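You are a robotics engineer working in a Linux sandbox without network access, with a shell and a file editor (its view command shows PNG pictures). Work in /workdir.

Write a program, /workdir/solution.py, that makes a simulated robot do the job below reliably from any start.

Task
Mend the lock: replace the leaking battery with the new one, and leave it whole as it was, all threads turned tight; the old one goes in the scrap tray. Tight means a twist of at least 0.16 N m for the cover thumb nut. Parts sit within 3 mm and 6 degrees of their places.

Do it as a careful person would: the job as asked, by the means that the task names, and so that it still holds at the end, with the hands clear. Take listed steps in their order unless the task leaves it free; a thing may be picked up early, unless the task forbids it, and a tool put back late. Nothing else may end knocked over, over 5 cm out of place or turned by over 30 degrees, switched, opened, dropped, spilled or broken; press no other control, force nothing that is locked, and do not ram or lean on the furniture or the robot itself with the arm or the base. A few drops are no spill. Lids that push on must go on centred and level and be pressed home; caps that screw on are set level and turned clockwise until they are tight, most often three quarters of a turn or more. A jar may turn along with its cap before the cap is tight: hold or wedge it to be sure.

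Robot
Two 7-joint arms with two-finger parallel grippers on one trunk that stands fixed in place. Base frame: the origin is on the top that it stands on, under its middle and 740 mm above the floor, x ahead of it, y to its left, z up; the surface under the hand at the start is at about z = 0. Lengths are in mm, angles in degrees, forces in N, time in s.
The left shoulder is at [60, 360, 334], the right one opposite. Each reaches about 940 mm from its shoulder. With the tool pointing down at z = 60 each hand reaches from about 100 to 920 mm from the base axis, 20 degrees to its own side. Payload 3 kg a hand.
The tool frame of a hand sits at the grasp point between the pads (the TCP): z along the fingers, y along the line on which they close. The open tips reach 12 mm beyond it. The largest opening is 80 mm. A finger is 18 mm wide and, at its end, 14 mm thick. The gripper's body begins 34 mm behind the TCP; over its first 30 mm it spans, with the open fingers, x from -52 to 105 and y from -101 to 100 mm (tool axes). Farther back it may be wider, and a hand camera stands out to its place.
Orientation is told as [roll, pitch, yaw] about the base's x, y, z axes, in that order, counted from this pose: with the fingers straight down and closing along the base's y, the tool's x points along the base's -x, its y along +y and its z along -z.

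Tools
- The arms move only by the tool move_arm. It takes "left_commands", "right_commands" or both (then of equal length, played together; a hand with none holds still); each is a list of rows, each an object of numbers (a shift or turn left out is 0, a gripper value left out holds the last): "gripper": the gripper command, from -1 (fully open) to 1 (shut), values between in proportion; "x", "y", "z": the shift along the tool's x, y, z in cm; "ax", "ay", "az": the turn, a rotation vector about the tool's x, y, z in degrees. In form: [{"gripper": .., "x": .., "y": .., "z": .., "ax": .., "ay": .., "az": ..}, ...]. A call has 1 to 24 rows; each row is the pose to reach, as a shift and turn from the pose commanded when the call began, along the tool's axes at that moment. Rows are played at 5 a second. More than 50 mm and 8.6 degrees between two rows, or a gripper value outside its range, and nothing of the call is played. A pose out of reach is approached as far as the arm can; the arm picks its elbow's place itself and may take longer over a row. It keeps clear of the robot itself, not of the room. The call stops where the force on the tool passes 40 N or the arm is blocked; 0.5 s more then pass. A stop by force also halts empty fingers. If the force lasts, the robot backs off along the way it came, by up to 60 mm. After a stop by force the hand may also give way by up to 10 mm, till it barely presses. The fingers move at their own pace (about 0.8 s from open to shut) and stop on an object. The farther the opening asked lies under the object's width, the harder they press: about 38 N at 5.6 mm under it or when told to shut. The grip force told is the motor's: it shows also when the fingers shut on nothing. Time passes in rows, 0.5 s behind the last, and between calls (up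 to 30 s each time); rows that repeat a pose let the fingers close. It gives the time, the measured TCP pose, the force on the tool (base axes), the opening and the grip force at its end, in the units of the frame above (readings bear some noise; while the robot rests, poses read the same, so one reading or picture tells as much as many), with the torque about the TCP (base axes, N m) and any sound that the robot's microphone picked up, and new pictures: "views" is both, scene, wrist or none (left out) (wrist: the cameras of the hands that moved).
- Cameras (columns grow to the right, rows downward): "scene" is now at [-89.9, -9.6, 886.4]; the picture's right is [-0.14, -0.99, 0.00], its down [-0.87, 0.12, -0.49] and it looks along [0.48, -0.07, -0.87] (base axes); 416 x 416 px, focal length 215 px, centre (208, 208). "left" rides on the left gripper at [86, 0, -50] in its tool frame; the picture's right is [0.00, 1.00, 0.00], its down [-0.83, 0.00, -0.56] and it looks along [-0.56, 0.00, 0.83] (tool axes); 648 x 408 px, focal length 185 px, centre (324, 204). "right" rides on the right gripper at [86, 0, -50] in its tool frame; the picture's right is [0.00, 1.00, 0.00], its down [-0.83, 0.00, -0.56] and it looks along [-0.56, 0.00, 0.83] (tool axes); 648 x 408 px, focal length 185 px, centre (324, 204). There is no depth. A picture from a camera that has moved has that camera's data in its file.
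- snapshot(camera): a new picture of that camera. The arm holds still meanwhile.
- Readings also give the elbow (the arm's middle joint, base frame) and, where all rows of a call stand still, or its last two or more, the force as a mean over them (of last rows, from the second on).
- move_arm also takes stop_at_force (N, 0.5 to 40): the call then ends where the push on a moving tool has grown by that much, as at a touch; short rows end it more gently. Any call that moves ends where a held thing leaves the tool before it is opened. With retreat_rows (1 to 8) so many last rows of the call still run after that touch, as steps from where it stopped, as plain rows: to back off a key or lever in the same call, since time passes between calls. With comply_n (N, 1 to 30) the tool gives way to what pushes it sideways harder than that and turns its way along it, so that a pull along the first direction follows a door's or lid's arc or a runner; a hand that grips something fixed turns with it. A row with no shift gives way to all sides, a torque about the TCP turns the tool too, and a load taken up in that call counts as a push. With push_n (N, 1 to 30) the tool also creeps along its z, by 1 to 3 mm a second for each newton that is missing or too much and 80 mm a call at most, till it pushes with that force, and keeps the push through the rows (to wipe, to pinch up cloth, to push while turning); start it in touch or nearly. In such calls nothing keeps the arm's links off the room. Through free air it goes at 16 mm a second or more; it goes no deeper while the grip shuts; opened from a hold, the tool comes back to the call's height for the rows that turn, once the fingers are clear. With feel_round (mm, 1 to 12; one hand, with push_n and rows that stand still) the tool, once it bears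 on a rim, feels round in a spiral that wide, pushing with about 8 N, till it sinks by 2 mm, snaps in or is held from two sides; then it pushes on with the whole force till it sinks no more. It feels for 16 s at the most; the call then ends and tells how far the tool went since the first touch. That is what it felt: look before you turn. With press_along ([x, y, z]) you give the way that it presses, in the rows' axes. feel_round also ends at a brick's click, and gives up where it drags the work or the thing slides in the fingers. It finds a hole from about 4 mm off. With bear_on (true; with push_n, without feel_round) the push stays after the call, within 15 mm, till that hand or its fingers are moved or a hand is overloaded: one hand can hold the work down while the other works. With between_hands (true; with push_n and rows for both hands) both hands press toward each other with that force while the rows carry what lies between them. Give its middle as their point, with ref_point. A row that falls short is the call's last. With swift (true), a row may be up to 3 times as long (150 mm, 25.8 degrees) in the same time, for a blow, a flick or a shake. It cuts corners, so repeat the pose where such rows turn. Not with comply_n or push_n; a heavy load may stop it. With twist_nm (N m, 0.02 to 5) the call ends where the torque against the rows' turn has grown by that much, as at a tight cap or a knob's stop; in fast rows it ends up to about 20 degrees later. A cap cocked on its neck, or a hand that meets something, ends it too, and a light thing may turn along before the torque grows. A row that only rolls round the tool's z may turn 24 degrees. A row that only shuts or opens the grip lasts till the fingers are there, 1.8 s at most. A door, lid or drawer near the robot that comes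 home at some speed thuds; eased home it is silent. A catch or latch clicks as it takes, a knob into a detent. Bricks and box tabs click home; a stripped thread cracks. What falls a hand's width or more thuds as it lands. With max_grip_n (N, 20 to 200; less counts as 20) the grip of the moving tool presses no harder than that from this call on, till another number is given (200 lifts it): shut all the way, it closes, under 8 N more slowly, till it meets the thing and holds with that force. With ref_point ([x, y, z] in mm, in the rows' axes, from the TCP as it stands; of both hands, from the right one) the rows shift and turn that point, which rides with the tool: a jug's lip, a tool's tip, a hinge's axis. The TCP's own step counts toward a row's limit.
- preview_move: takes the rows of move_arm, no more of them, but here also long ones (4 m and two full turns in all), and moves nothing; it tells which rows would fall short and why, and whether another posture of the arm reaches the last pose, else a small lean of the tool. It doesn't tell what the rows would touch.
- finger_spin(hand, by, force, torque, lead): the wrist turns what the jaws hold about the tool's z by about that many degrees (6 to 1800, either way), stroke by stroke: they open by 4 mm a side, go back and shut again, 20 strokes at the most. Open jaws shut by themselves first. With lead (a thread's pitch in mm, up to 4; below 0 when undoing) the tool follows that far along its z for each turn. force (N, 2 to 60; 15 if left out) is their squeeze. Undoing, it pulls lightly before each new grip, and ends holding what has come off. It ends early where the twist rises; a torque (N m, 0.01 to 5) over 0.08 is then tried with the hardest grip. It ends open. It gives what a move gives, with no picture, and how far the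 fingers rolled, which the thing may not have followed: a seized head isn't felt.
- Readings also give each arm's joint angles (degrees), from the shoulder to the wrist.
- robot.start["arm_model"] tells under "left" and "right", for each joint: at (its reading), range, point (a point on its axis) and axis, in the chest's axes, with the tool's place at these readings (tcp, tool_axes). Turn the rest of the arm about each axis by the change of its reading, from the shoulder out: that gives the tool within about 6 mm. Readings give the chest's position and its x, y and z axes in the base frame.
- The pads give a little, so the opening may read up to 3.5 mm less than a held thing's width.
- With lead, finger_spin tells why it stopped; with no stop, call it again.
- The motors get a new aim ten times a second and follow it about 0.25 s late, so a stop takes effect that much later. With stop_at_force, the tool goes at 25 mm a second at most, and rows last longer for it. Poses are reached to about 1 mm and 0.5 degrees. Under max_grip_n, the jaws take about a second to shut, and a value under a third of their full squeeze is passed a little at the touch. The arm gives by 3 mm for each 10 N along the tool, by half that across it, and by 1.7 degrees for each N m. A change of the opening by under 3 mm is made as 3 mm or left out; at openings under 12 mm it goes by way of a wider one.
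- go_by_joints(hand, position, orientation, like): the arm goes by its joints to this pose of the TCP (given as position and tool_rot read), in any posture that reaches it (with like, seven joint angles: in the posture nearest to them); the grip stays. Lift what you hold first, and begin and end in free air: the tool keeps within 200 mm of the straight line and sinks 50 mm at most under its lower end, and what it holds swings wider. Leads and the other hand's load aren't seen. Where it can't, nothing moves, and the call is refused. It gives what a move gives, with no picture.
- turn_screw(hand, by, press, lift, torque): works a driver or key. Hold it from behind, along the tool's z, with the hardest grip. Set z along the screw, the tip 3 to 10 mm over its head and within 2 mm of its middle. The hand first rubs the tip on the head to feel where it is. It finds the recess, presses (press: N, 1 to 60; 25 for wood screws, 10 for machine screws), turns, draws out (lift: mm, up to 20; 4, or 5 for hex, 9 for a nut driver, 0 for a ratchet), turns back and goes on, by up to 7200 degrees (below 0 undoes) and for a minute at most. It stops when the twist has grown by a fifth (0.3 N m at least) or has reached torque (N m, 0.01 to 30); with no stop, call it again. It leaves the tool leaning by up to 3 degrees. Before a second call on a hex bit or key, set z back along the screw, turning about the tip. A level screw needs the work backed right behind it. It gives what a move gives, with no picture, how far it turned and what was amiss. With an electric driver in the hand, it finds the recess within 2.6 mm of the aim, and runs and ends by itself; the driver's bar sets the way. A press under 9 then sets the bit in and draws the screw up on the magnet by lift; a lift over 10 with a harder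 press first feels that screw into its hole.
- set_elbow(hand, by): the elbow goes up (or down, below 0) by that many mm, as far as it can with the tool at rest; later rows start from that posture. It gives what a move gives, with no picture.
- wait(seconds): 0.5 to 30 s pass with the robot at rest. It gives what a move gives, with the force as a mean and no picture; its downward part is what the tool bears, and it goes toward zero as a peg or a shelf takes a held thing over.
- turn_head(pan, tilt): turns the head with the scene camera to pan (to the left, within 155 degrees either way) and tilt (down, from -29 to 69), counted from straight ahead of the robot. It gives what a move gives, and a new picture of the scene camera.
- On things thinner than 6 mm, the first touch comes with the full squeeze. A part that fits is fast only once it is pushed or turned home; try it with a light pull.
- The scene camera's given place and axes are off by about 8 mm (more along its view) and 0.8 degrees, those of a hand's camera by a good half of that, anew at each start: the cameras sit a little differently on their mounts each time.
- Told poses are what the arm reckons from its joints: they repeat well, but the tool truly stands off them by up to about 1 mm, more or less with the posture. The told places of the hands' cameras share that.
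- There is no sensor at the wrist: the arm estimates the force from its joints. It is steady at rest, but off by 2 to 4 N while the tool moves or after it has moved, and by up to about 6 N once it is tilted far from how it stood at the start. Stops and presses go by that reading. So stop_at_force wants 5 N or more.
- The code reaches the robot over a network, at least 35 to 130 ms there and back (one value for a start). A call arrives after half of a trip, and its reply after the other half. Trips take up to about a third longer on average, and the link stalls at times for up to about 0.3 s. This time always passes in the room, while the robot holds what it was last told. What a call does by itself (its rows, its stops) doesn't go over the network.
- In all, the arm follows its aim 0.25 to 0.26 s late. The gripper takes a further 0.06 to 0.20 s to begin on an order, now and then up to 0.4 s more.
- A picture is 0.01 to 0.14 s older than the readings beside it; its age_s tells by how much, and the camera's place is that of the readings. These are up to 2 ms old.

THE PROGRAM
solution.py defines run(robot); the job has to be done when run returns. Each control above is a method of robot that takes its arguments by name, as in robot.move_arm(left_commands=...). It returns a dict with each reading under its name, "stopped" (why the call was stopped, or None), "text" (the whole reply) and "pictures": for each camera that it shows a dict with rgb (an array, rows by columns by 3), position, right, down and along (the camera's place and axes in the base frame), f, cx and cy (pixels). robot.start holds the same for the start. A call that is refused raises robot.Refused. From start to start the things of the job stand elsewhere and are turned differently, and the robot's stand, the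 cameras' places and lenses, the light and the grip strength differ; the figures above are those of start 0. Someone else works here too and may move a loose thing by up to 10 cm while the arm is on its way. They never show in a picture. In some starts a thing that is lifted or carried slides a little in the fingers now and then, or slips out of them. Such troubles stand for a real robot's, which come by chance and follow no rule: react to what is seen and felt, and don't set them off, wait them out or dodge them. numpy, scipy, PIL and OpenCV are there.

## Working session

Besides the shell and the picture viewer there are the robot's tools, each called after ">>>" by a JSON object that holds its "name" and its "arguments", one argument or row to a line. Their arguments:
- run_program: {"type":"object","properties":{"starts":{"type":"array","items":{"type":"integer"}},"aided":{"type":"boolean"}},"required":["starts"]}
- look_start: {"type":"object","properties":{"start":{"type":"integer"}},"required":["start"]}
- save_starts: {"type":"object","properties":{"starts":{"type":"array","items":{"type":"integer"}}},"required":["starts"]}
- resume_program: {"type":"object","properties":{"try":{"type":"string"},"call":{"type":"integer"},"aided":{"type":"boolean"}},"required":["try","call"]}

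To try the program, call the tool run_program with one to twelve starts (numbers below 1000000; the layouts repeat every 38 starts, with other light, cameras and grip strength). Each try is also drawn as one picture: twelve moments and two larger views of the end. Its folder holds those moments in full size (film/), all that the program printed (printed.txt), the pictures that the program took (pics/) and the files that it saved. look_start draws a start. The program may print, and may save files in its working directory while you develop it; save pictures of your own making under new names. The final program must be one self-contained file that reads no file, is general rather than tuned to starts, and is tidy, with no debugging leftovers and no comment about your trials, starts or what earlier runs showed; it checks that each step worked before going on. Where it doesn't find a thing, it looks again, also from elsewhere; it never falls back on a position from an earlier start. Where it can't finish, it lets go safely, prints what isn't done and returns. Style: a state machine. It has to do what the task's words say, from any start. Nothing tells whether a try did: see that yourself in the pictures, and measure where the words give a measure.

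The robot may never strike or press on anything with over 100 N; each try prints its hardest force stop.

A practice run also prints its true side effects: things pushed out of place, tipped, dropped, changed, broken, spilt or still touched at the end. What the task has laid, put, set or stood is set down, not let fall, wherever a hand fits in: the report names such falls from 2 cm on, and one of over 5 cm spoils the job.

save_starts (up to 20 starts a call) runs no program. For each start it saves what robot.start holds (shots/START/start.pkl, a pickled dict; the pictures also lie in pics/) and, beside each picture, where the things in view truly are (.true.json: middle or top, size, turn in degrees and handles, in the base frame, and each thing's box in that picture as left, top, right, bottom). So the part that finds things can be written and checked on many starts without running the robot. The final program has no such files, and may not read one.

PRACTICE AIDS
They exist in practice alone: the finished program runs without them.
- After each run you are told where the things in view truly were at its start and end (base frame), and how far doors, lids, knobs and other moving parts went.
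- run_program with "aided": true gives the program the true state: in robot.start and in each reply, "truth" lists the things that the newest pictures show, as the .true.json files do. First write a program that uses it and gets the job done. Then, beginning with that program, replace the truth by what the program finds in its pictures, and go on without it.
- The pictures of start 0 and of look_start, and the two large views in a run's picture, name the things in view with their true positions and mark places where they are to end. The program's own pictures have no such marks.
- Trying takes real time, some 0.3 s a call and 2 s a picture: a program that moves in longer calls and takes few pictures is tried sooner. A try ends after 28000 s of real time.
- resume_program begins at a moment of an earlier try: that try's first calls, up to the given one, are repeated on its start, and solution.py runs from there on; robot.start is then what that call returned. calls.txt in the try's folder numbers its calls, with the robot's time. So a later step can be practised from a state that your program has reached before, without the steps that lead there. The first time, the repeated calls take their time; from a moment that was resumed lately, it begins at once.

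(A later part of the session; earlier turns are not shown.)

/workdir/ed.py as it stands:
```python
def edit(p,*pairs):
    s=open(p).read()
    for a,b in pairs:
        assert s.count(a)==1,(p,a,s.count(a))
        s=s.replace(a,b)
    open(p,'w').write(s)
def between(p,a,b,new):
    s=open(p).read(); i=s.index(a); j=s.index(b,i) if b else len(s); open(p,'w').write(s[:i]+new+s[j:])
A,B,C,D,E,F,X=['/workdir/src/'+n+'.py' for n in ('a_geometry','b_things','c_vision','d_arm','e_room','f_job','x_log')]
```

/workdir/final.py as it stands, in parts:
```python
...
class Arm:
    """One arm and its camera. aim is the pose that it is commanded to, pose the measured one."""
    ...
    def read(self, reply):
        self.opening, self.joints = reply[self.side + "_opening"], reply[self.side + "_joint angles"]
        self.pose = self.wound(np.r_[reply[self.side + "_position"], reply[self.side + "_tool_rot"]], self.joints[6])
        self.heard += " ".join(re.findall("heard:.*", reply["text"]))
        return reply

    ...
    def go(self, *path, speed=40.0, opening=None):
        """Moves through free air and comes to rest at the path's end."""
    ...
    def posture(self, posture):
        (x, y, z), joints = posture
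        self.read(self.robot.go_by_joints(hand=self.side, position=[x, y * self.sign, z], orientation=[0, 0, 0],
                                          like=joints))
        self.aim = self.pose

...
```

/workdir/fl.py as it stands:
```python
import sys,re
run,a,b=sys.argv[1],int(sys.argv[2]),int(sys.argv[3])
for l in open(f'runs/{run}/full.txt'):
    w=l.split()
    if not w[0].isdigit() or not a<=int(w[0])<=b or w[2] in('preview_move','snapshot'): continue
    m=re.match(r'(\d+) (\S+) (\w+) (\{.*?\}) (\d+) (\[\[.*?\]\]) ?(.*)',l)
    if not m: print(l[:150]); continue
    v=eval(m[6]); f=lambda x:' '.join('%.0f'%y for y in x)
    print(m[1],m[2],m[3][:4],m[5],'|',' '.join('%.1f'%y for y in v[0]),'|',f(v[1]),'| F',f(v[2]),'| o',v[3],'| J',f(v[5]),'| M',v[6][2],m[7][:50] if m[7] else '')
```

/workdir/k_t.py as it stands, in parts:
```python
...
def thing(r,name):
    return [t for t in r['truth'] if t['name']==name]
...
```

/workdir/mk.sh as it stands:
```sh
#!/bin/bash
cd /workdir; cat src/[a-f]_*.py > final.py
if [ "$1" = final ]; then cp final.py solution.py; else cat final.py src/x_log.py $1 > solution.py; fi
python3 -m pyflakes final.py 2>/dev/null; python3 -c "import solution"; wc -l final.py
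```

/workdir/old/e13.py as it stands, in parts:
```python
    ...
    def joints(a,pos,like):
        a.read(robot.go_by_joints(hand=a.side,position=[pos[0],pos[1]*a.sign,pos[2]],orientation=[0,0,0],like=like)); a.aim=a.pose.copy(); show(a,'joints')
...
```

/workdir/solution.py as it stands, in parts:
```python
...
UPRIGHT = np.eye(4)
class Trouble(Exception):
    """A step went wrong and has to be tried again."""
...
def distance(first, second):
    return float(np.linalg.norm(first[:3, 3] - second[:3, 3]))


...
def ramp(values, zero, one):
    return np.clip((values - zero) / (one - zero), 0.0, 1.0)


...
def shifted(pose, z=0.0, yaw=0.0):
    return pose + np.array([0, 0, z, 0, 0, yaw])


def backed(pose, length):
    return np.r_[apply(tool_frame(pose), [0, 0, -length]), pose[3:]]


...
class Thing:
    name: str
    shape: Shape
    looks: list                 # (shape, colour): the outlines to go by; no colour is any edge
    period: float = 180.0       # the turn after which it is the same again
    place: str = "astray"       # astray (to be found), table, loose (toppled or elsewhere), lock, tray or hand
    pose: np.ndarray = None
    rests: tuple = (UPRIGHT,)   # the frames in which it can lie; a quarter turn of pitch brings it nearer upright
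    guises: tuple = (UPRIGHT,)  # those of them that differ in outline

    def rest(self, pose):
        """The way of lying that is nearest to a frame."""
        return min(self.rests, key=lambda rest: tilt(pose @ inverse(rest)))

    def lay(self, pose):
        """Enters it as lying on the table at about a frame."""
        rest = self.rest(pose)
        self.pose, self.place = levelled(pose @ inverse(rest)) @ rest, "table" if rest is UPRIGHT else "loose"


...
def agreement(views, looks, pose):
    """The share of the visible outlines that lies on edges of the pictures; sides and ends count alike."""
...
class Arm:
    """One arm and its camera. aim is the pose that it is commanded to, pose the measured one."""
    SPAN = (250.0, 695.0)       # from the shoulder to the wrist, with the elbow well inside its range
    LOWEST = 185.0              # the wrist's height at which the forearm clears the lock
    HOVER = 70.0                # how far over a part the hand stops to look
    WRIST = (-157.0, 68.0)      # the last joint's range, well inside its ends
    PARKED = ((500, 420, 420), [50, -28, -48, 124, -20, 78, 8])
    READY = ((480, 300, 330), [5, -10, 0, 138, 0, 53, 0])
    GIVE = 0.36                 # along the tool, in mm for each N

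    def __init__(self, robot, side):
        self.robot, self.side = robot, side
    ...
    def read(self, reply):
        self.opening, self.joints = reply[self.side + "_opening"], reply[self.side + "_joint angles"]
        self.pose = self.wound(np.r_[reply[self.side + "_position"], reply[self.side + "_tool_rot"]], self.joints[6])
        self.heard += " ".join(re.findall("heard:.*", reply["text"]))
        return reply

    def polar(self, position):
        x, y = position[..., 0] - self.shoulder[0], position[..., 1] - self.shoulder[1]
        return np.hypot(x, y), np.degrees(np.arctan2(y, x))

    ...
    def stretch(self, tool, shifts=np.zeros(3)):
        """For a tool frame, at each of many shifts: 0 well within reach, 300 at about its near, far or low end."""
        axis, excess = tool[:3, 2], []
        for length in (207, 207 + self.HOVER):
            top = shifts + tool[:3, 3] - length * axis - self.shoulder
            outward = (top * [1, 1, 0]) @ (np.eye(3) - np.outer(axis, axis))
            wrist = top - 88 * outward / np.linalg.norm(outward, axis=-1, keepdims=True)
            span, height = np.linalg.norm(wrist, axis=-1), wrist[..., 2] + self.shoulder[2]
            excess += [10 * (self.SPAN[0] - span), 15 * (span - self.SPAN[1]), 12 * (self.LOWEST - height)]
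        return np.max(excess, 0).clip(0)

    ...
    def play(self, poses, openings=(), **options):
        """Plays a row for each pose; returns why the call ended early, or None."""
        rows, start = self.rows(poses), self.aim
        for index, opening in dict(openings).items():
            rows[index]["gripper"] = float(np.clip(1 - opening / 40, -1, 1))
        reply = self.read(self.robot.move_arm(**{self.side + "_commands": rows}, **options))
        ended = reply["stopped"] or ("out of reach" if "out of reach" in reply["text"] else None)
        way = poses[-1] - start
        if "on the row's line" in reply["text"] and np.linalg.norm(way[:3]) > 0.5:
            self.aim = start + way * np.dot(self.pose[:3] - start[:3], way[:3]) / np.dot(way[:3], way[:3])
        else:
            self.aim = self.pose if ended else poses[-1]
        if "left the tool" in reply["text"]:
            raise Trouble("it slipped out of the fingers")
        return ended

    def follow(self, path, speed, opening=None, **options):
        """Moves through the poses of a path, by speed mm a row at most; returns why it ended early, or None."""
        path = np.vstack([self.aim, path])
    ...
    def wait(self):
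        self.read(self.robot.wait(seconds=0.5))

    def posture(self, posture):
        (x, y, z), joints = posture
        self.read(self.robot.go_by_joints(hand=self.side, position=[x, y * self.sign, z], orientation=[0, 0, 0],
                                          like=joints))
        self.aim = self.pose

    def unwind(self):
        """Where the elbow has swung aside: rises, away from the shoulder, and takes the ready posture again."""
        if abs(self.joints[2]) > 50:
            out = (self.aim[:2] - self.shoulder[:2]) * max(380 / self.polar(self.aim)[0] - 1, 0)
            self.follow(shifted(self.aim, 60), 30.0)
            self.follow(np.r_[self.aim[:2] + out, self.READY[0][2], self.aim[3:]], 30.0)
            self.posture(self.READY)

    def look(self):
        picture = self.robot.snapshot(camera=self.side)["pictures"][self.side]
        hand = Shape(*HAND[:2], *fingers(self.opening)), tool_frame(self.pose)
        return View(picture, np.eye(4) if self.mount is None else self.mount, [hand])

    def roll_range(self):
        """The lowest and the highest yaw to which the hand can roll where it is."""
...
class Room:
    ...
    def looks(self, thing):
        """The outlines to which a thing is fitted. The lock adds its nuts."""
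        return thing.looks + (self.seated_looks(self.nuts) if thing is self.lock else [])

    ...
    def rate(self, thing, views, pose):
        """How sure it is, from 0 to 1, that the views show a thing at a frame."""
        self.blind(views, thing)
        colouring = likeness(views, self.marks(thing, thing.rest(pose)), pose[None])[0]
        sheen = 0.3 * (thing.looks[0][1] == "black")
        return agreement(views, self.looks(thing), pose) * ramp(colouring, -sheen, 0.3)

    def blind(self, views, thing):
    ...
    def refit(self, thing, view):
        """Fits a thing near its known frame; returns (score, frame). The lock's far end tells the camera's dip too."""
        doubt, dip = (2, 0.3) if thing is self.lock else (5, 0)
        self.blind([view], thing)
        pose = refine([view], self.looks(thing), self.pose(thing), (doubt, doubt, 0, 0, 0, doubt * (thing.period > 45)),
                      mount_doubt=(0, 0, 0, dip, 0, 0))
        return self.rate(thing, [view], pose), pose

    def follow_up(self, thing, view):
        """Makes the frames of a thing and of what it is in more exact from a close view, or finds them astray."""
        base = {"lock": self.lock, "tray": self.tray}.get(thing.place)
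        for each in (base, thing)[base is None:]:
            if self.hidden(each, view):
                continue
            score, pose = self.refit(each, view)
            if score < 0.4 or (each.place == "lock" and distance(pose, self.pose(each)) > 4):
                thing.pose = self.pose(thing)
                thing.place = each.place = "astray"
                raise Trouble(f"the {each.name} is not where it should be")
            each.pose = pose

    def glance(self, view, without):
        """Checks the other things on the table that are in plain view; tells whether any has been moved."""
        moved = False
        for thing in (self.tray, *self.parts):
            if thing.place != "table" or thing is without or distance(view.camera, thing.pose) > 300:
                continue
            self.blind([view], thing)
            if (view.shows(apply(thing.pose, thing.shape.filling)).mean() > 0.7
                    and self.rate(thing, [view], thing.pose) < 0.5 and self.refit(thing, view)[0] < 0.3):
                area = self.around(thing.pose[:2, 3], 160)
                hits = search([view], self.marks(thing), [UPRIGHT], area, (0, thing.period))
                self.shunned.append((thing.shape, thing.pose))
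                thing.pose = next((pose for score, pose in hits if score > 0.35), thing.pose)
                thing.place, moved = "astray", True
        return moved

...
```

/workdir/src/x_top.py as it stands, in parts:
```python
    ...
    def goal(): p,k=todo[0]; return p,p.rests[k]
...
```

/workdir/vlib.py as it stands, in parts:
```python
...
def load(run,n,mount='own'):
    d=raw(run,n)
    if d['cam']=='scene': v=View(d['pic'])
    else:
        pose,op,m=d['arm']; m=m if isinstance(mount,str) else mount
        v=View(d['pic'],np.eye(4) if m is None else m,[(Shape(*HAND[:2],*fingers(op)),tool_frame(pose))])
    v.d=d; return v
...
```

```bash
cd /workdir && for r in 032_start58 032_start67 031_start33; do echo == $r; grep -B7 -A6 TROUBLE runs/$r/log.txt | grep -v '   goal' | sed -E 's/ +/ /g' | cut -c1-150; done
```

```text
== 032_start58
 103.3 #89 grip c126 [278, -399, 27, 0, 30, -55] rest t0
 108.7 #94 refit p14 new battery 0.83 moved (1.9 0.6 0.0 y-0.0 t0.0) ERR 0.9 -0.5 -0.0 y-0.8 tilt 0
 108.7 #94 GRASP new battery r
 114.2 #97 LIFT new battery r
 114.2 #98 held p15 0.98 d 3.3 2.5 a0.2 op 29.5 ERR 5.5 -0.7 -0.0 y0.0 tilt 0
 115.6 #99 LAY new battery r
 122.3 #103 ! move_arm stopped in row 7 (right hand): the held thing left the tool; the commanded pose is now the measured one
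 122.3 #103 TROUBLE it slipped out of the fingers
 122.3 #103 RECOVER new battery r
 134.1 #110 FIND lock l
 146.1 #122 recog p18 3 lock (387.8 -123.3 0.0 y-103.0 t0.0) 0.91 3.5s
 146.1 #122 settle lock table t0 ERR 0.3 -0.1 0.0 y0.0 tilt 0
 157.1 #125 FIND new battery l
 171.6 #139 recog p21 3 new battery (245.5 -243.3 -0.3 y59.7 t0.5) 0.97 4.6s
--
 481.3 #302 LAY old battery r
 488.4 #307 held p48 0.66 d -17.2 6.6 a0.4 op 29.5 ERR 12.1 0.3 5.7 y-0.7 tilt 1
 494.0 #310 touch z16.2
 495.2 #311 touch z16.2
 495.2 #311 RELEASE old battery r
 497.7 #314 refit p49 old battery 0.00 moved (5.6 0.2 0.0 y-0.9 t0.0) ERR 17.2 0.2 0.0 y-1.5 tilt 0
 497.7 #314 TROUBLE the old battery is not where it should be
 497.7 #314 RECOVER old battery r
 508.4 #321 FIND lock l
 522.2 #335 recog p52 3 lock (388.0 -122.8 0.0 y-102.9 t0.0) 0.96 3.4s
 522.2 #335 settle lock table t0 ERR -0.2 -0.1 0.0 y0.1 tilt 0
 537.9 #341 FIND old battery r
 548.4 #353 recog p55 3 old battery (445.7 -402.0 -0.4 y115.1 t3.7) 0.78 11.9s
== 032_start67
 742.8 #444 range 225
 822.2 #483 RELEASE far nut l
 826.4 #486 refit p72 lock 0.99 moved (-0.3 0.1 0.0 y-0.2 t0.0) ERR -0.2 0.9 0.0 y-0.2 tilt 0
 826.4 #486 refit p72 far nut 0.94 moved (0.1 0.1 0.0 y0.0 t0.0) ERR -0.0 -0.3 0.0 y-16.2 tilt 0
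 826.4 #486 REACH thumb turn l
 831.8 #490 refit p73 thumb turn 1.00 moved (0.3 -0.2 0.0 y0.1 t0.0) ERR 0.6 0.8 0.0 y0.2 tilt 0
 831.8 #490 GRASP thumb turn l
 837.0 #493 TROUBLE the fingers did not get it
 837.0 #493 RECOVER thumb turn l
 841.0 #496 FIND lock l
 856.8 #509 recog p76 3 lock (293.3 -59.9 0.0 y-112.1 t0.0) 0.9 3.8s
 856.8 #509 settle lock table t0 ERR -0.2 0.2 0.0 y-0.1 tilt 0
 856.8 #509 FIND thumb turn l
 872.7 #521 recog p79 3 thumb turn (328.3 394.5 -0.7 y44.3 t2.2) 0.97 2.8s
== 031_start33
 517.1 #319 touch z70.9
 517.1 #319 FASTEN clamp l
 517.1 #319 RELEASE clamp l
 519.5 #322 refit p53 lock 0.92 moved (-0.8 0.1 0.0 y-0.0 t0.0) ERR -0.9 -0.7 0.0 y0.2 tilt 0
 519.5 #322 refit p53 clamp 1.00 moved (0.1 -0.5 0.0 y-0.1 t0.0) ERR -0.5 -0.9 -0.0 y0.1 tilt 0
 519.5 #322 REACH cover l
 525.4 #328 refit p54 cover 0.10 moved (-5.6 3.7 0.0 y-1.6 t0.0) ERR -64.6 -55.7 0.0 y-1.2 tilt 0
 525.4 #328 TROUBLE the cover is not where it should be
 525.4 #328 RECOVER cover l
 529.3 #331 FIND lock l
 540.7 #343 recog p57 3 lock (281.7 -100.0 0.0 y-128.8 t0.0) 0.94 2.5s
 540.7 #343 settle lock table t0 ERR -0.6 -0.8 0.0 y0.2 tilt 0
 540.7 #343 FIND cover l
 554.7 #355 recog p60 3 cover (463.6 260.9 0.0 y-129.0 t0.2) 0.96 5.0s
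```

```bash
cd /workdir && python3 fl.py 032_start53 530 572 | cut -c1-200; sed -n 545,552p runs/032_start53/calls.txt | cut -c1-200; python3 fl.py 032_start67 489 496 | cut -c1-200;  grep -A3 'recog p79' runs/032_start67/log.txt | cut -c1-150
```

```text
530 849.5 move 1 | 213.9 -208.9 87.9 | 0 0 -96 | F -1 0 -0 | o 22.6 | J 110 35 -35 117 32 38 -42 | M 0.31 
531 850.3 move 1 | 213.8 -209.0 87.8 | 0 0 -111 | F 0 -3 2 | o 23.8 | J 107 34 -32 117 29 37 -55 | M 0.16 
532 851.1 move 1 | 213.6 -209.1 87.8 | 0 0 -127 | F -0 -4 1 | o 24.2 | J 105 33 -30 117 27 36 -70 | M 0.03 
533 852.0 move 1 | 214.6 -209.3 87.6 | 0 0 -127 | F -1 -2 0 | o 38.1 | J 105 33 -30 117 27 36 -70 | M -0.03 
534 853.6 move 5 | 214.7 -208.8 158.5 | 0 0 -127 | F -1 1 -0 | o 38.1 | J 108 24 -34 118 19 43 -65 | M -0.03 
538 858.4 move 16 | 407.1 154.6 191.8 | -0 -0 -50 | F -1 -1 -1 | o 30.1 | J 89 -21 -62 153 -28 40 1 | M -0.04 
539 862.4 move 16 | 590.8 450.3 85.8 | 0 0 20 | F -1 -1 2 | o 30.1 | J 122 -34 -134 127 -42 37 39 | M -0.02 
541 863.6 move 3 | 592.0 450.9 51.1 | 0 -0 21 | F 1 -2 2 | o 30.1 | J 126 -38 -139 125 -46 34 43 | M 0.16 
542 866.2 move 10 | 591.9 450.9 15.6 | 0 -0 21 | F 0 -2 2 | o 30.1 | J 129 -42 -143 123 -51 31 46 | M 0.14 
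543 867.2 move 1 | 591.9 450.9 15.7 | 0 -0 21 | F 1 -2 2 | o 12.6 | J 129 -42 -143 123 -51 31 46 | M 0.14 
545 868.4 move 2 | 592.0 450.5 25.5 | 0 -0 21 | F -1 0 -1 | o 12.6 | J 128 -41 -142 124 -50 32 46 | M 0.03 
547 869.4 wait 0 | 592.0 450.6 25.3 | 0 -0 21 | F -1 0 -1 | o 12.6 | J 128 -41 -142 124 -50 32 46 | M 0.03 
548 870.8 move 4 | 591.8 451.0 85.6 | 0 -0 22 | F 0 -2 -1 | o 12.6 | J 122 -34 -134 127 -42 36 40 | M -0.01 
549 873.6 move 11 | 592.5 450.6 330.6 | 0 -0 21 | F 0 -2 -1 | o 12.6 | J 93 5 -104 120 6 61 8 | M -0.11 
551 874.6 wait 0 | 592.5 450.8 330.7 | 0 -0 21 | F 0 -2 -1 | o 12.6 | J 93 5 -104 120 6 61 8 | M -0.11 
552 876.0 move 4 | 591.9 450.5 390.9 | 0 -0 22 | F -0 -2 -2 | o 12.6 | J 95 12 -109 114 12 71 3 | M -0.1 
553 877.4 move 4 | 591.6 450.2 330.7 | 0 -0 21 | F -2 -0 1 | o 12.6 | J 91 6 -103 120 7 61 7 | M 0.02 
555 878.5 wait 0 | 591.6 450.1 331.0 | 0 -0 21 | F -2 -0 1 | o 12.6 | J 91 6 -103 120 7 61 7 | M 0.02 
556 879.8 move 4 | 591.8 450.7 390.6 | 0 -0 22 | F -0 -2 0 | o 12.6 | J 95 12 -109 114 12 70 3 | M -0.09 
557 881.2 move 4 | 591.5 450.1 331.1 | 0 -0 21 | F -1 -2 2 | o 12.6 | J 92 6 -103 120 7 61 7 | M 0.15 
559 882.2 wait 0 | 591.6 450.2 330.8 | 0 -0 21 | F -2 -1 1 | o 12.6 | J 92 6 -103 120 7 61 7 | M 0.13 
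560 883.6 move 4 | 591.9 450.1 390.7 | 0 -0 21 | F -2 -1 1 | o 12.6 | J 94 13 -109 114 13 71 2 | M -0.05 
561 885.0 move 4 | 591.6 450.7 330.8 | 0 -0 21 | F 0 -2 2 | o 12.6 | J 90 7 -102 120 8 61 6 | M 0.03 
563 886.1 wait 0 | 591.6 450.6 331.1 | 0 -0 21 | F 0 -2 2 | o 12.6 | J 90 7 -102 120 8 61 6 | M 0.04 
564 887.4 move 4 | 591.7 450.5 390.5 | 0 -0 22 | F 0 -3 0 | o 12.6 | J 95 12 -109 114 12 71 3 | M -0.16 
565 888.8 move 4 | 591.7 449.9 330.8 | 0 -0 21 | F 0 -2 2 | o 12.6 | J 91 6 -103 120 7 61 7 | M 0.08 
567 889.9 wait 0 | 591.7 450.0 331.0 | 0 -0 21 | F 0 -2 2 | o 12.6 | J 91 6 -103 120 7 61 7 | M 0.08 
568 891.2 move 4 | 592.1 449.8 390.8 | 0 -0 21 | F 2 -3 0 | o 12.6 | J 94 13 -108 114 13 71 2 | M -0.15 
569 892.6 move 4 | 591.7 450.4 331.1 | 0 -0 22 | F 0 -0 3 | o 12.6 | J 90 7 -102 120 8 61 6 | M 0.21 
570 896.3 go_b 0 | 479.7 300.4 330.0 | 0 0 -0 | F 3 0 -0 | o 12.6 | J 6 -21 2 141 1 60 7 | M -0.03 
545 868.4 s move_arm
546 868.4 s preview_move
547 869.4 s wait
548 870.8 s move_arm
549 873.6 s move_arm
550 874.6 s wait
551 876.0 s move_arm
552 877.4 s move_arm
489 831.8 move 20 | 379.5 449.7 85.1 | -0 -0 -42 | F -0 2 1 | o 30.0 | J -11 -0 -5 168 1 12 -58 | M 0.06 
491 833.2 move 3 | 380.3 449.5 50.8 | -0 -0 -42 | F -0 1 2 | o 30.0 | J -12 9 -2 166 6 5 -62 | M 0.22 
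492 835.8 move 10 | 380.4 449.6 14.9 | -0 -0 -42 | F -1 0 1 | o 30.0 | J -15 18 1 164 7 -2 -63 | M 0.13 
493 837.0 move 1 | 380.3 449.5 14.7 | -0 -0 -42 | F -1 0 1 | o 0.0 | J -15 18 1 164 7 -2 -63 | M 0.13 
494 838.1 wait 0 | 380.3 449.5 14.8 | -0 -0 -42 | F -1 0 1 | o 0.0 | J -15 18 1 164 7 -2 -63 | M 0.13 
495 839.4 move 1 | 380.3 449.5 14.7 | -0 -0 -42 | F -1 0 1 | o 30.0 | J -15 18 1 164 7 -2 -63 | M 0.13 
496 841.0 move 5 | 379.8 449.6 84.3 | -0 -0 -42 | F -0 0 0 | o 30.0 | J -10 0 -5 168 1 12 -58 | M -0.12 
 872.7 #521    recog p79 3 thumb turn (328.3 394.5 -0.7 y44.3 t2.2) 0.97 2.8s
 872.7 #521    settle thumb turn table t0 ERR 0.6 1.5 0.0 y-2.7 tilt 0
 872.7 #521 REACH thumb turn l
 872.7 #522    grip c60 [328, 394, 18, 0, 30, -46] rest t0
```

```bash
cd /workdir && cat > q18.py <<'E'
import glob,re,collections
h=collections.Counter(); nb=0
for f in sorted(glob.glob('runs/03[0-2]_*/full.txt')):
    for l in open(f):
        nb+=' go_by_joints' in l
        if "'max_grip_n': 200" in l:
            m=re.match(r'(\d+) (\S+) (\w+) (\{.*?\}) (\d+) (\[\[.*?\]\]) ?(.*)',l); v=eval(m[6]); J=v[5]
            h[int(J[2]//20*20)]+=1
            if J[2]<-50: print(f[5:-9],m[1],[round(x) for x in v[0]],[round(x) for x in J])
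print(sorted(h.items()),nb)
E
python3 q18.py; grep -l 'no way there' runs/0*/log.txt; grep -c "can't reach" runs/03*/log.txt | grep -v ':0'; python3 -c "
import pickle;d=pickle.load(open('shots/0/start.pkl','rb'));print([(j['range']) for j in d['arm_model']['left']['joints']] if 'joints' in d['arm_model']['left'] else d['arm_model']['left'])"
```

```text
032_start53 543 [592, 451, 16] [129, -42, -143, 123, -51, 31, 46]
[(-160, 1), (-60, 1), (-40, 4), (-20, 84), (0, 216), (20, 196), (40, 29), (120, 1)] 545
runs/032_start53/log.txt
runs/030_start11/log.txt:1
runs/030_start18/log.txt:9
runs/032_start53/log.txt:1
{'at': [9.67, 10.36, 4.9, 107.84, -0.98, 61.87, 14.95], 'range': [[-164.0, 164.0], [-99.0, 99.0], [-164.0, 164.0], [6.0, 174.0], [-164.0, 164.0], [-33.0, 179.0], [-209.0, 119.0]], 'point': [[60.0, 360.0, 0.0], [60.0, 360.0, 0.0], [116.0, 350.5, 310.9], [194.5, 329.9, 296.1], [559.6, 233.9, 187.6], [559.6, 233.9, 187.6], [644.6, 211.2, 80.5]], 'axis': [[0.0, 0.0, -1.0], [0.1679, 0.9858, 0.0], [-0.1773, 0.0302, -0.9837], [0.2501, 0.9681, -0.0153], [-0.8518, 0.2275, 0.472], [0.258, 0.9662, -0.0002], [0.0006, 0.0, 1.0]], 'slides': [False, False, False, False, False, False, False], 'tcp': [644.5, 211.2, -19.5], 'tool_axes': [[-1.0, 0.0, 0.0006], [0.0, 1.0, 0.0], [-0.0006, 0.0, -1.0]]}
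```

```bash
cd /workdir && cp solution.py /tmp/sol_dev.py && cat final.py > solution.py && cat >> solution.py <<'E'

def run(robot):
    arm = Arm(robot, "left")
    def show(t): print(t, np.round(arm.pose).tolist(), np.round(arm.joints).tolist())
    show('start')
    try:
        arm.posture(arm.READY); show('ready direct')
        return
    except robot.Refused as e: print(e)
    for by in (100, 100):
        try:
            r = arm.read(robot.set_elbow(hand="left", by=by)); arm.aim = arm.pose; show('elbow'); print(r['left_elbow'], r['text'][:200].replace('\n', ' | '))
        except robot.Refused as e: print(e)
    try:
        arm.posture(arm.READY); show('ready')
        return
    except robot.Refused as e: print(e)
    arm.go(np.array([480, 300, 330, 0, 0, 0.])); show('at ready')
    try:
        arm.posture(arm.READY); show('ready')
        return
    except robot.Refused as e: print(e)
    try:
        arm.posture(arm.PARKED); show('parked')
    except robot.Refused as e: print(e)
E
```

```text
(no output)
```

>>> {"name": "resume_program", "arguments": {
  "try": "032_start53",
  "call": 549,
  "aided": true
}}

```text
start 53: the program ran to its end; ended at 878 s after 7 calls; force stops 0; side effects: lock turn is still touched; picture: runs/033_start53/film.png
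truly, at the start (base frame, mm): door lock middle [211.0, -94.0, 48.0], turned -89.0 degrees; new battery middle [241.0, -368.0, 14.0], turned 86.0 degrees; lock cover middle [211.0, -94.0, 55.0], turned -89.0 degrees; door lever middle [263.0, -119.0, 95.0], turned -89.0 degrees; lock scrap top [322.0, 203.0, 4.0], turned -90.0 degrees; leaflet middle [570.0, 11.0, 133.0], turned -73.0 degrees
truly, at the end (base frame, mm): door lock middle [212.0, -93.0, 48.0], turned -89.0 degrees; lock cover middle [212.0, -92.0, 55.0], turned -89.0 degrees; door lever middle [463.0, -314.0, 21.0], turned -89.0 degrees; leaking battery middle [323.0, 203.0, 13.0], turned 90.0 degrees; lock scrap top [322.0, 203.0, 4.0], turned -90.0 degrees; scrap tray middle [322.0, 203.0, 15.0], turned -90.0 degrees; leaflet middle [600.0, 8.0, 133.0], turned -81.0 degrees
start [592.0, 450.0, 331.0, 0.0, -0.0, 21.0] [93.0, 5.0, -104.0, 120.0, 6.0, 61.0, 8.0]
it found no way there; nothing moved
elbow [592.0, 450.0, 331.0, 0.0, -0.0, 21.0] [93.0, 5.0, -104.0, 120.0, 6.0, 61.0, 8.0]
[140.0, 347.1, 650.0] t: 874.5 | left_position: [592.2, 450.5, 330.7] | left_tool_rot: [0.0, -0.1, 21.4] | left_contact_force: [0.1, -1.7, -0.8] | left_moment: [0.2, -0.11, -0.11] | left_opening: 12.6 | left_grasp_force: 32.5 | left_joi
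elbow [592.0, 450.0, 331.0, 0.0, -0.0, 21.0] [93.0, 5.0, -104.0, 120.0, 6.0, 61.0, 8.0]
[140.0, 347.1, 650.0] t: 875.3 | left_position: [592.2, 450.5, 330.7] | left_tool_rot: [0.0, -0.1, 21.4] | left_contact_force: [0.1, -1.7, -0.8] | left_moment: [0.2, -0.11, -0.11] | left_opening: 12.6 | left_grasp_force: 33.3 | left_joi
it found no way there; nothing moved
at ready [479.0, 300.0, 330.0, -0.0, 0.0, 0.0] [128.0, 37.0, -126.0, 139.0, 32.0, 69.0, -18.0]
it found no way there; nothing moved
it found no way there; nothing moved
```

```bash
cd /workdir && cat > q19.py <<'E'
import pickle,numpy as np,glob,sys
from scipy.spatial.transform import Rotation as R
m=pickle.load(open('shots/0/start.pkl','rb'))['arm_model']['left']
def fk(q):
    T=np.eye(4); pts=[]
    for a,p,ax,v in zip(m['at'],m['point'],m['axis'],q):
        r=R.from_rotvec(np.radians(v-a)*np.array(ax)).as_matrix(); M=np.eye(4); M[:3,:3]=r; M[:3,3]=p-r@p; T=T@M
    return (T@np.r_[m['tcp'],1])[:3]+[0,0,334]
if __name__=='__main__':
  for a in ([93,5,-104,120,6,61,8],[90,7,-102,120,8,61,6],[128,37,-126,139,32,69,-18]):
    b=np.array([6,-21,2,141,1,60,7.]);a=np.array(a)
    print([fk(a+(b-a)*s).round().tolist() for s in np.linspace(0,1,5)])
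  for d in sorted(glob.glob('runs/03[0-2]_*')):
    last={}
    for f in sorted(glob.glob(d+'/p*.pkl')):
        p=pickle.load(open(f,'rb'))
        for t in p['truth'] or ():
            if t['name'] in('leaflet','scrap tray','door lock'):
                c=np.array(t['centre'][:2]); n=t['name']
                if n in last and np.linalg.norm(c-last[n][0])>6: print(d[5:],last[n][1],f[-7:-4],n,last[n][0],c,p['part'])
                last[n]=c,f[-7:-4]
E
python3 q19.py
```

```text
[[594.0, 450.0, 332.0], [569.0, 403.0, 284.0], [541.0, 357.0, 287.0], [512.0, 321.0, 313.0], [481.0, 300.0, 331.0]]
[[594.0, 455.0, 334.0], [568.0, 407.0, 281.0], [541.0, 360.0, 283.0], [512.0, 322.0, 310.0], [481.0, 300.0, 331.0]]
[[480.0, 295.0, 330.0], [455.0, 328.0, 193.0], [438.0, 305.0, 159.0], [460.0, 285.0, 223.0], [481.0, 300.0, 331.0]]
031_start45 041 042 leaflet [531. -83.] [535. -78.] old battery
032_start53 074 075 leaflet [573.  10.] [600.   8.] far nut
```

```bash
cd /workdir && grep -n -E ' p7[3-6] ' runs/032_start53/log.txt | cut -c1-150; python3 fl.py 032_start53 478 494 | cut -c1-160; grep -E ' p4[0-3] ' runs/031_start45/log.txt | cut -c1-150; grep survey runs/032_start53/log.txt runs/031_start45/log.txt | cut -c1-330
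```

```text
205: 751.6 #477    refit p73 lock 0.72 moved (-0.7 -0.3 0.0 y0.0 t0.0) ERR 0.6 0.4 0.0 y0.2 tilt 0
206: 751.6 #477    refit p73 near nut 1.00 moved (-0.6 0.1 0.0 y0.0 t0.0) ERR -0.1 -0.1 -0.0 y-15.8 tilt 0
208: 758.9 #482    refit p74 far nut 0.97 moved (0.4 -0.4 0.0 y-0.0 t0.0) ERR 1.1 0.3 0.0 y-5.5 tilt 0
211: 763.8 #486    held p75 0.92 d 0.0 0.4 a0.0 op 24.0 ERR 0.9 -0.2 -0.1 y-5.5 tilt 0
213: 774.8 #492    refit p76 lock 0.81 moved (-0.6 0.6 0.0 y-0.5 t0.0) ERR -0.1 1.0 0.0 y-0.4 tilt 0
214: 774.8 #492    held p76 0.92 d -0.0 0.3 a0.0 op 23.8 ERR 0.1 -0.2 -0.1 y-5.8 tilt 0
480 755.6 move 13 | 431.9 188.7 239.4 | 0 -0 -99 | F -0 -1 -1 | o 35.2 | J 69 -22 -45 150 -21 48 -58 | M 0.03 
481 758.9 move 13 | 561.1 345.0 83.8 | 0 0 -114 | F -0 -0 -1 | o 35.2 | J 53 29 -47 134 42 32 -141 | M 0.25 
483 760.3 move 3 | 561.4 344.5 50.0 | 0 0 -114 | F 0 -2 1 | o 35.2 | J 48 33 -41 133 47 29 -144 | M 0.16 the left forearm leant on something, up to 7 N
484 762.9 move 10 | 561.3 344.1 14.1 | 0 0 -114 | F 1 -1 2 | o 35.2 | J 44 38 -35 130 52 27 -148 | M 0.06 
485 763.8 move 1 | 561.2 344.1 14.0 | 0 0 -114 | F 1 -1 2 | o 24.0 | J 44 38 -35 130 52 27 -148 | M 0.06 
487 765.0 move 2 | 560.6 344.4 24.5 | 0 0 -114 | F -0 0 -2 | o 24.0 | J 45 37 -37 131 51 27 -147 | M -0.09 
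490 770.0 move 21 | 404.7 178.7 181.8 | -0 -0 -121 | F -0 -0 0 | o 24.0 | J 75 -17 -51 156 -22 37 -77 | M 0.11 
491 774.8 move 21 | 214.9 -209.2 112.0 | -0 0 -134 | F 2 0 0 | o 23.8 | J 104 30 -30 118 24 39 -75 | M 0.0 
493 775.9 move 1 | 214.0 -208.9 112.3 | -0 0 -134 | F 2 -2 2 | o 23.8 | J 104 30 -30 118 23 39 -75 | M -0.04 
494 777.9 move 7 | 213.6 -209.3 92.8 | -0 0 -134 | F -1 -2 1 | o 24.0 | J 103 32 -28 118 25 37 -76 | M 0.07 stopped in row 7 (left hand): the force on the too
 507.3 #269    held p40 0.89 d 0.0 1.2 a-0.0 op 49.1 ERR 1.7 0.1 0.1 y0.1 tilt 0
 514.6 #274    refit p41 clamp 1.00 moved (-1.7 1.0 0.0 y-0.2 t0.0) ERR 0.0 0.9 0.0 y-0.1 tilt 0
 537.9 #285    refit p42 clamp 1.00 moved (0.1 -1.3 0.0 y-0.3 t0.0) ERR 0.1 -0.4 0.0 y-0.4 tilt 0
 537.9 #285    refit p42 lock 0.98 moved (-2.7 -0.8 0.0 y0.0 t0.0) ERR -0.6 -0.7 0.0 y0.2 tilt 0
 537.9 #285    refit p42 old battery 0.75 moved (1.0 0.2 0.0 y0.0 t0.0) ERR 0.2 -0.5 -0.0 y0.2 tilt 0
 543.2 #289    held p43 0.72 d -1.0 -0.7 a-0.2 op 29.5 ERR 0.1 -0.9 0.0 y0.3 tilt 0
runs/032_start53/log.txt:   7.9 #5    survey lock (200.0 -94.0 0.0 y-90.0 t0.0) ERR -0.2 -11.0 0.0 y-1.0 tilt 0; leaflet (543.9 5.1 -0.0 y-82.0 t0.0) ; scrap tray (312.0 200.0 0.0 y89.8 t0.0) ; new battery (230.0 -365.0 0.0 y86.1 t0.0) ERR 2.2 11.2 0.0 y0.1 tilt 11; 1.3s
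runs/031_start45/log.txt:   9.2 #5    survey lock (172.0 -108.0 0.0 y-102.0 t0.0) ERR 0.0 0.0 0.0 y-1.0 tilt 0; leaflet (515.9 -92.9 -0.0 y-82.0 t0.0) ; scrap tray (312.0 200.0 0.0 y82.3 t0.0) ; new battery (250.0 -365.0 0.0 y161.5 t0.0) ERR 13.9 -15.8 -8.0 y-2.5 tilt 0; 1.0s
```

```bash
cd /workdir && grep -h -o -E '\]\] .*' runs/0[2-3]*/full.txt | sed -E 's/[-0-9.]+/N/g' | cut -c1-110 | sort | uniq -c | sort -rn | awk '$1>0' | head -50 | cut -c1-140; grep -E 'leant|brush|scrap' runs/0[2-3]*/full.txt | grep -v preview | sed -E 's/ +/ /g' | cut -c1-330 | head -20
```

```text
  14845 ]] 
    722 ]] stopped in row N (left hand): the force on the tool changed by as much as was asked; the commanded pose now
     83 ]] heard: pop
     72 ]] the left tool went since the first touch: [N, N, N] | stopped in row N (left hand): it sank and bears again
     66 ]] heard: snap
     51 ]] stopped in row N (right hand): the force on the tool changed by as much as was asked; the commanded pose no
     37 ]] stopped in row N (left hand): the force on the tool passed its limit at N N (the readings are from after th
     10 ]] left hand out of reach, approached as far as the arm can: row N (row N: the arm would meet the robot's body
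      9 ]] stopped in row N (left hand): the held thing left the tool; the commanded pose is now the measured one
      8 ]] right hand out of reach, approached as far as the arm can: row N (row N: joint N at its end (N is at the sh
      3 ]] the left tool went since the first touch: [N, N, N] | heard: snap | stopped in row N (left hand): it sank a
      2 ]] the left forearm leant on something, up to N N
      2 ]] heard: thud | stopped in row N (left hand): the held thing left the tool; the commanded pose is now the mea
      2 ]] heard: snap | stopped in row N (left hand): the force on the tool changed by as much as was asked; the comm
      1 ]] the left tool went since the first touch: [N, N, N] | stopped in row N (left hand): the force on the tool p
      1 ]] the left forearm leant on something, up to N N | stopped in row N (left hand): the arm was blocked; the com
      1 ]] the left forearm leant on something, up to N N | heard: pop | stopped in row N (left hand): the held thing 
      1 ]] stopped in row N (right hand): the held thing left the tool; the commanded pose is now the measured one
      1 ]] right hand out of reach, approached as far as the arm can: row N (row N: joint N, N at its end (N is at the
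      1 ]] left hand out of reach, approached as far as the arm can: row N (row N: the arm would meet the other arm; s
      1 ]] heard: thud
runs/021_start13/full.txt:84 132.8 move_arm {} 12 [[336.7, -385.2, 39.9], [0.2, 30.4, 102.3], [-3.0, -0.3, 0.8], 29.4, 34.6, [40.1, 68.5, 35.6, 77.4, -62.7, 19.7, -154.4]] the left forearm leant on something, up to 11 N | stopped in row 5 (left hand): the arm was blocked; the commanded pose is now the measured one
runs/021_start13/full.txt:85 133.9 wait {'seconds': 0.5} 0 [[336.0, -385.6, 39.6], [0.2, 30.4, 102.3], [-3.3, -0.4, 0.8], 29.4, 34.8, [40.2, 68.5, 35.6, 77.3, -62.7, 19.7, -154.4]] the left forearm leant on something, up to 5 N
runs/021_start13/full.txt:88 140.2 move_arm {} 20 [[435.5, -17.3, 39.9], [-0.5, 28.6, 164.6], [2.2, 1.6, -1.6], 0.0, 27.1, [38.7, 29.5, 2.3, 127.6, -103.6, 13.6, -54.0]] the left forearm leant on something, up to 30 N | heard: pop | stopped in row 16 (left hand): the held thing left the tool; the commanded pose is now the measur
runs/032_start53/full.txt:483 760.3 move_arm {} 3 [[561.4, 344.5, 50.0], [0.0, 0.1, -113.5], [0.3, -1.5, 1.0], 35.2, 0.0, [47.8, 33.2, -40.7, 132.6, 46.8, 29.2, -144.3], [0.18, 0.1, 0.16]] the left forearm leant on something, up to 7 N
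```

```bash
cd /workdir && cat > q20.py <<'E'
import glob,re,collections,numpy as np
from q19 import m,R
def pts(q):
    T=np.eye(4); out=[]
    for a,p,ax,v in zip(m['at'],m['point'],m['axis'],q):
        out.append((T@np.r_[p,1])[:3]+[0,0,334])
        r=R.from_rotvec(np.radians(v-a)*np.array(ax)).as_matrix(); M=np.eye(4); M[:3,:3]=r; M[:3,3]=p-r@p; T=T@M
    return out
h=collections.Counter(); big=collections.defaultdict(list)
for f in sorted(glob.glob('runs/03[0-2]_*/full.txt')):
    for l in open(f):
        if " snapshot {'camera': 'left'}" in l and prev:
            v=prev; P=pts(v[5]); e=P[3]-P[0]; w=P[4]-P[0]; off=(w[0]*e[1]-w[1]*e[0])/np.hypot(*w[:2])
            h[int(off//20*20)]+=1
            if abs(off)>70: big[f[5:-9]].append((l.split()[0],round(off),[round(x) for x in v[0]]))
        mm=re.match(r'(\d+) (\S+) move_arm (\{.*?\}) (\d+) (\[\[.*?\]\]) ?(.*)',l)
        if mm: prev=eval(mm[5])
print(sorted(h.items()))
for k,v in big.items(): print(k,len(v),v[::max(1,len(v)//3)][:4])
E
sed -i 's/^h=coll/prev=None;h=coll/' q20.py; python3 q20.py
```

```text
[(-180, 1), (-140, 2), (-120, 8), (-100, 16), (-80, 31), (-60, 35), (-40, 131), (-20, 433), (0, 642), (20, 472), (40, 366), (60, 197), (80, 105), (100, 40), (120, 4), (140, 3), (160, 1), (180, 1), (200, 1)]
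030_start10 5 [('27', -75, [371, 201, 175]), ('31', -87, [332, 141, 131]), ('106', 87, [241, -127, 100]), ('364', 80, [287, -68, 79])]
030_start11 5 [('178', -83, [590, 286, 61]), ('183', -78, [590, 285, 85]), ('517', 81, [195, -105, 114]), ('582', 144, [223, -72, 134])]
030_start18 9 [('18', 77, [396, -62, 180]), ('322', 82, [379, -71, 180]), ('392', 92, [379, -72, 180])]
030_start21 4 [('28', -90, [355, 172, 175]), ('32', -119, [307, 112, 129]), ('227', 110, [110, -90, 58]), ('232', 105, [110, -90, 83])]
030_start23 20 [('99', 87, [250, -157, 168]), ('166', 71, [240, -246, 103]), ('317', 89, [258, -108, 95]), ('512', 83, [250, -156, 133])]
030_start25 12 [('30', -71, [365, 186, 175]), ('118', 82, [170, -169, 159]), ('508', 114, [168, -167, 113])]
030_start27 10 [('30', -74, [371, 200, 175]), ('120', 70, [308, -160, 159]), ('315', 73, [269, -101, 112]), ('533', 73, [306, -156, 114])]
030_start28 7 [('30', -70, [307, 112, 130]), ('458', 77, [236, -210, 158]), ('479', 81, [238, -164, 159]), ('503', 83, [241, -118, 169])]
030_start33 5 [('387', -132, [210, 44, 176]), ('391', -166, [200, -16, 130]), ('417', -79, [200, -8, 296]), ('421', -78, [199, -69, 251])]
030_start35 14 [('102', 78, [274, -130, 100]), ('156', 102, [269, -219, 103]), ('228', 93, [275, -80, 72]), ('468', 99, [272, -172, 159])]
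030_start5 10 [('104', 93, [243, -166, 170]), ('128', 98, [236, -210, 89]), ('264', 78, [254, -94, 58]), ('293', 181, [248, -81, 179])]
030_start8 2 [('113', 91, [462, 45, 156]), ('145', 73, [194, -114, 100])]
031_start18 11 [('20', 77, [397, -62, 180]), ('343', 92, [217, -102, 140]), ('530', 76, [395, -247, 158]), ('572', 91, [384, -157, 135])]
031_start21 12 [('28', -91, [356, 172, 174]), ('311', 71, [283, -73, 77]), ('350', 78, [266, -119, 112])]
031_start33 1 [('122', 72, [239, -156, 89])]
031_start38 6 [('86', 74, [214, 60, 62]), ('457', 111, [341, -178, 113]), ('486', 100, [351, -136, 133])]
031_start39 10 [('26', -89, [372, 201, 175]), ('481', 79, [354, -189, 159]), ('494', 88, [354, -142, 114]), ('522', 75, [353, -98, 169])]
031_start40 7 [('102', 79, [249, -89, 101]), ('163', 87, [185, -151, 103]), ('513', 77, [185, -152, 112]), ('577', 74, [218, -117, 113])]
031_start41 11 [('77', 80, [314, -394, 93]), ('249', 86, [288, -76, 142]), ('271', 100, [308, -58, 57]), ('487', 78, [218, -134, 113])]
031_start42 6 [('325', 74, [126, -122, 84]), ('391', 74, [297, -230, 112]), ('450', 113, [294, -184, 113])]
031_start44 2 [('28', -79, [364, 186, 175]), ('32', -95, [320, 126, 130])]
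031_start45 18 [('28', -92, [372, 199, 174]), ('106', 74, [455, 240, 96]), ('431', 85, [290, -165, 15])]
031_start47 6 [('169', 72, [389, -207, 103]), ('472', 86, [370, -164, 114]), ('494', 79, [355, -124, 133])]
031_start50 7 [('28', -86, [345, 158, 175]), ('442', 113, [156, -223, 111]), ('644', 75, [209, -178, 170]), ('652', 206, [208, -57, 181])]
032_start50 9 [('26', -86, [346, 157, 175]), ('143', 72, [156, -222, 157]), ('515', 97, [156, -219, 158])]
032_start51 4 [('89', 77, [379, 95, 64]), ('94', 83, [378, 113, 85]), ('447', 71, [170, -240, 112]), ('542', 77, [175, -193, 114])]
032_start52 1 [('153', 103, [250, -104, 103])]
032_start53 12 [('30', -76, [333, 140, 130]), ('271', 80, [212, -96, 69]), ('486', -103, [561, 344, 14])]
032_start54 10 [('87', 160, [555, 422, 63]), ('318', 71, [305, -208, 14]), ('502', 99, [273, -75, 85]), ('519', 96, [128, -161, 159])]
032_start55 1 [('158', 74, [268, -200, 103])]
032_start57 18 [('30', -76, [364, 186, 175]), ('137', 92, [185, -236, 157]), ('253', 70, [471, 120, 59])]
032_start58 19 [('122', 78, [387, -64, 180]), ('434', 84, [393, -101, 95]), ('473', 81, [414, -12, 112]), ('628', 91, [379, -148, 170])]
032_start64 2 [('318', 79, [320, -240, 87]), ('322', 78, [320, -240, 17])]
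032_start67 10 [('120', 74, [268, -127, 88]), ('236', 95, [110, -89, 60]), ('325', -130, [221, 50, 130]), ('539', -83, [540, 231, 79])]
```

```bash
cd /workdir && python3 - <<'E'
from ed import *
edit(B,('''    guises: tuple = (UPRIGHT,)  # those of them that differ in outline
''','''    guises: tuple = (UPRIGHT,)  # those of them that differ in outline
    misses: tuple = ()          # the frames at which close views did not show it
'''))
edit(E,('''        sheen = 0.3 * (thing.looks[0][1] == "black")
        return agreement(views, self.looks(thing), pose) * ramp(colouring, -sheen, 0.3)
''','''        faint, plain = (-0.3, 0.2) if thing.looks[0][1] == "black" else (0, 0.3)
        return agreement(views, self.looks(thing), pose) * ramp(colouring, faint, plain)
'''),
('''    def follow_up(self, thing, view):''','''    def missed(self, thing, score, least):
        """Tells whether a score is too low for a thing to be there. Less is asked where it was missed and yet found."""
        pose = self.pose(thing)
        if score >= least / (1 + sum(distance(pose, other) < 4 for other in thing.misses)):
            return False
        thing.misses += (pose,)
        return True

    def follow_up(self, thing, view):'''),
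('''            if score < 0.4 or (each.place == "lock" and distance(pose, self.pose(each)) > 4):''',
'''            if self.missed(each, score, 0.4) or (each.place == "lock" and distance(pose, self.pose(each)) > 4):'''),
('''            each.pose = pose

''','''            if score > 0.4:
                each.pose = pose

'''),
('''                    and self.rate(thing, [view], thing.pose) < 0.5 and self.refit(thing, view)[0] < 0.3):''',
'''                    and self.rate(thing, [view], thing.pose) < 0.5
                    and self.missed(thing, self.refit(thing, view)[0], 0.3)):'''))
edit(D,('''        if abs(self.joints[2]) > 50:
            out = (self.aim[:2] - self.shoulder[:2]) * max(380 / self.polar(self.aim)[0] - 1, 0)
            self.follow(shifted(self.aim, 60), 30.0)
            self.follow(np.r_[self.aim[:2] + out, self.READY[0][2], self.aim[3:]], 30.0)
            self.posture(self.READY)
''','''        if abs(self.joints[2]) > 50:
            out = (self.aim[:2] - self.shoulder[:2]) * max(380 / self.polar(self.aim)[0] - 1, 0)
            self.follow(shifted(self.aim, 60), 30.0)
            self.follow(np.r_[self.aim[:2] + out, self.READY[0][2], self.aim[3:]], 30.0)
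            self.posture(self.READY)

    def raise_elbow(self):
        """Brings the elbow up where it hangs aside, for then the forearm passes low beside the hand."""
        (radius, azimuth), ahead = self.polar(self.elbow), self.polar(backed(self.pose, self.LENGTH))[1]
        if radius * abs(np.sin(np.radians(azimuth - ahead))) > 60:
            self.read(self.robot.set_elbow(hand=self.side, by=100))
'''),
('''        (x, y, z), joints = posture
        self.read(self.robot.go_by_joints(hand=self.side, position=[x, y * self.sign, z], orientation=[0, 0, 0],
                                          like=joints))
        self.aim = self.pose
''','''        """Goes by its joints. A way on which the hand would dip is refused, so it then begins higher."""
        (x, y, z), joints = posture
        for tries_left in (3, 2, 1, 0):
            try:
                self.read(self.robot.go_by_joints(hand=self.side, position=[x, y * self.sign, z],
                                                  orientation=[0, 0, 0], like=joints))
                self.aim = self.pose
                return
            except self.robot.Refused:
                if not tries_left:
                    raise
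                self.follow(shifted(self.aim, 80), 30.0)
'''),
('''        for length in (207, 207 + self.HOVER):''','''        for length in (self.LENGTH, self.LENGTH + self.HOVER):'''),
('''    LOWEST = 185.0 ''','''    LENGTH = 207.0              # from the wrist to the grasp point
    LOWEST = 185.0 '''),
('''        self.heard += " ".join''','''        self.elbow = np.array(reply[self.side + "_elbow"])
        self.heard += " ".join'''))
edit(F,('''            raise Trouble("it slipped out of the fingers")

    # ---- looking''','''            raise Trouble("it slipped out of the fingers")
        if goal[0] > 400:
            arm.raise_elbow()

    # ---- looking'''))
E
./mk.sh final; cat >> solution.py <<'E'

def run(robot):
    arm = Arm(robot, "left")
    def show(t): print(t, np.round(arm.pose, 1).tolist(), np.round(arm.joints).tolist(), arm.elbow)
    show('start')
    arm.play([shifted(arm.aim, 10)]); arm.wait(); show('up 10')
    r = arm.read(robot.set_elbow(hand="left", by=100)); show('raised'); print(r['t'], r['text'][-200:])
    arm.play([shifted(arm.aim, -10)]); arm.wait(); show('down 10')
    arm.go(shifted(arm.aim, -60), speed=20); show('down')
    arm.go(shifted(arm.aim, 100), speed=20); show('up')
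E
```

```text
1688 final.py
```

>>> {"name": "resume_program", "arguments": {
  "try": "032_start53",
  "call": 481,
  "aided": true
}}

```text
start 53: the program ran to its end; ended at 767 s after 7 calls; force stops 0; side effects: none; picture: runs/034_start53/film.png
truly, at the start (base frame, mm): door lock middle [211.0, -94.0, 48.0], turned -89.0 degrees; new battery middle [241.0, -368.0, 14.0], turned 86.0 degrees; lock cover middle [211.0, -94.0, 55.0], turned -89.0 degrees; door lever middle [263.0, -119.0, 95.0], turned -89.0 degrees; lock scrap top [322.0, 203.0, 4.0], turned -90.0 degrees; leaflet middle [570.0, 11.0, 133.0], turned -73.0 degrees
truly, at the end (base frame, mm): door lock middle [212.0, -93.0, 48.0], turned -89.0 degrees; lock cover middle [212.0, -92.0, 55.0], turned -89.0 degrees; door lever middle [463.0, -314.0, 21.0], turned -89.0 degrees; leaking battery middle [323.0, 203.0, 13.0], turned 90.0 degrees; lock scrap top [322.0, 203.0, 4.0], turned -90.0 degrees; scrap tray middle [322.0, 203.0, 15.0], turned -90.0 degrees; leaflet middle [582.0, 6.0, 133.0], turned -76.0 degrees
start [560.9, 344.9, 84.1, 0.0, 0.1, -113.5] [53.0, 29.0, -47.0, 134.0, 42.0, 32.0, -141.0] [230.  235.1 583. ]
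up 10 [561.0, 344.9, 93.5, 0.0, 0.1, -113.5] [54.0, 28.0, -49.0, 135.0, 40.0, 33.0, -140.0] [224.1 238.  588.9]
raised [561.4, 344.7, 94.4, 0.0, 0.1, -113.4] [38.0, 21.0, -34.0, 136.0, 25.0, 28.0, -129.0] [227.9 286.  604.1]
761.9 30.9, -44.1, 126.7, -21.3, 77.4, 10.6]
right_elbow: [22.8, -479.9, 636.0]
chest position: [0.2, 0.0, 334.0]
chest axes: [[1.0, 0.0, 0.0], [0.0, 1.0, 0.0], [0.0, 0.0, 1.0]]
head pan, tilt: [-9.6, 63.5]
down 10 [561.4, 344.5, 83.8, 0.0, 0.1, -113.5] [37.0, 23.0, -32.0, 136.0, 26.0, 27.0, -130.0] [235.1 282.9 598.9]
down [561.7, 344.6, 24.3, 0.0, 0.1, -113.4] [30.0, 31.0, -23.0, 133.0, 34.0, 21.0, -136.0] [274.9 275.  563.9]
up [561.1, 344.7, 124.0, 0.0, 0.1, -113.5] [40.0, 16.0, -36.0, 137.0, 19.0, 31.0, -125.0] [207.9 299.1 619.1]
```

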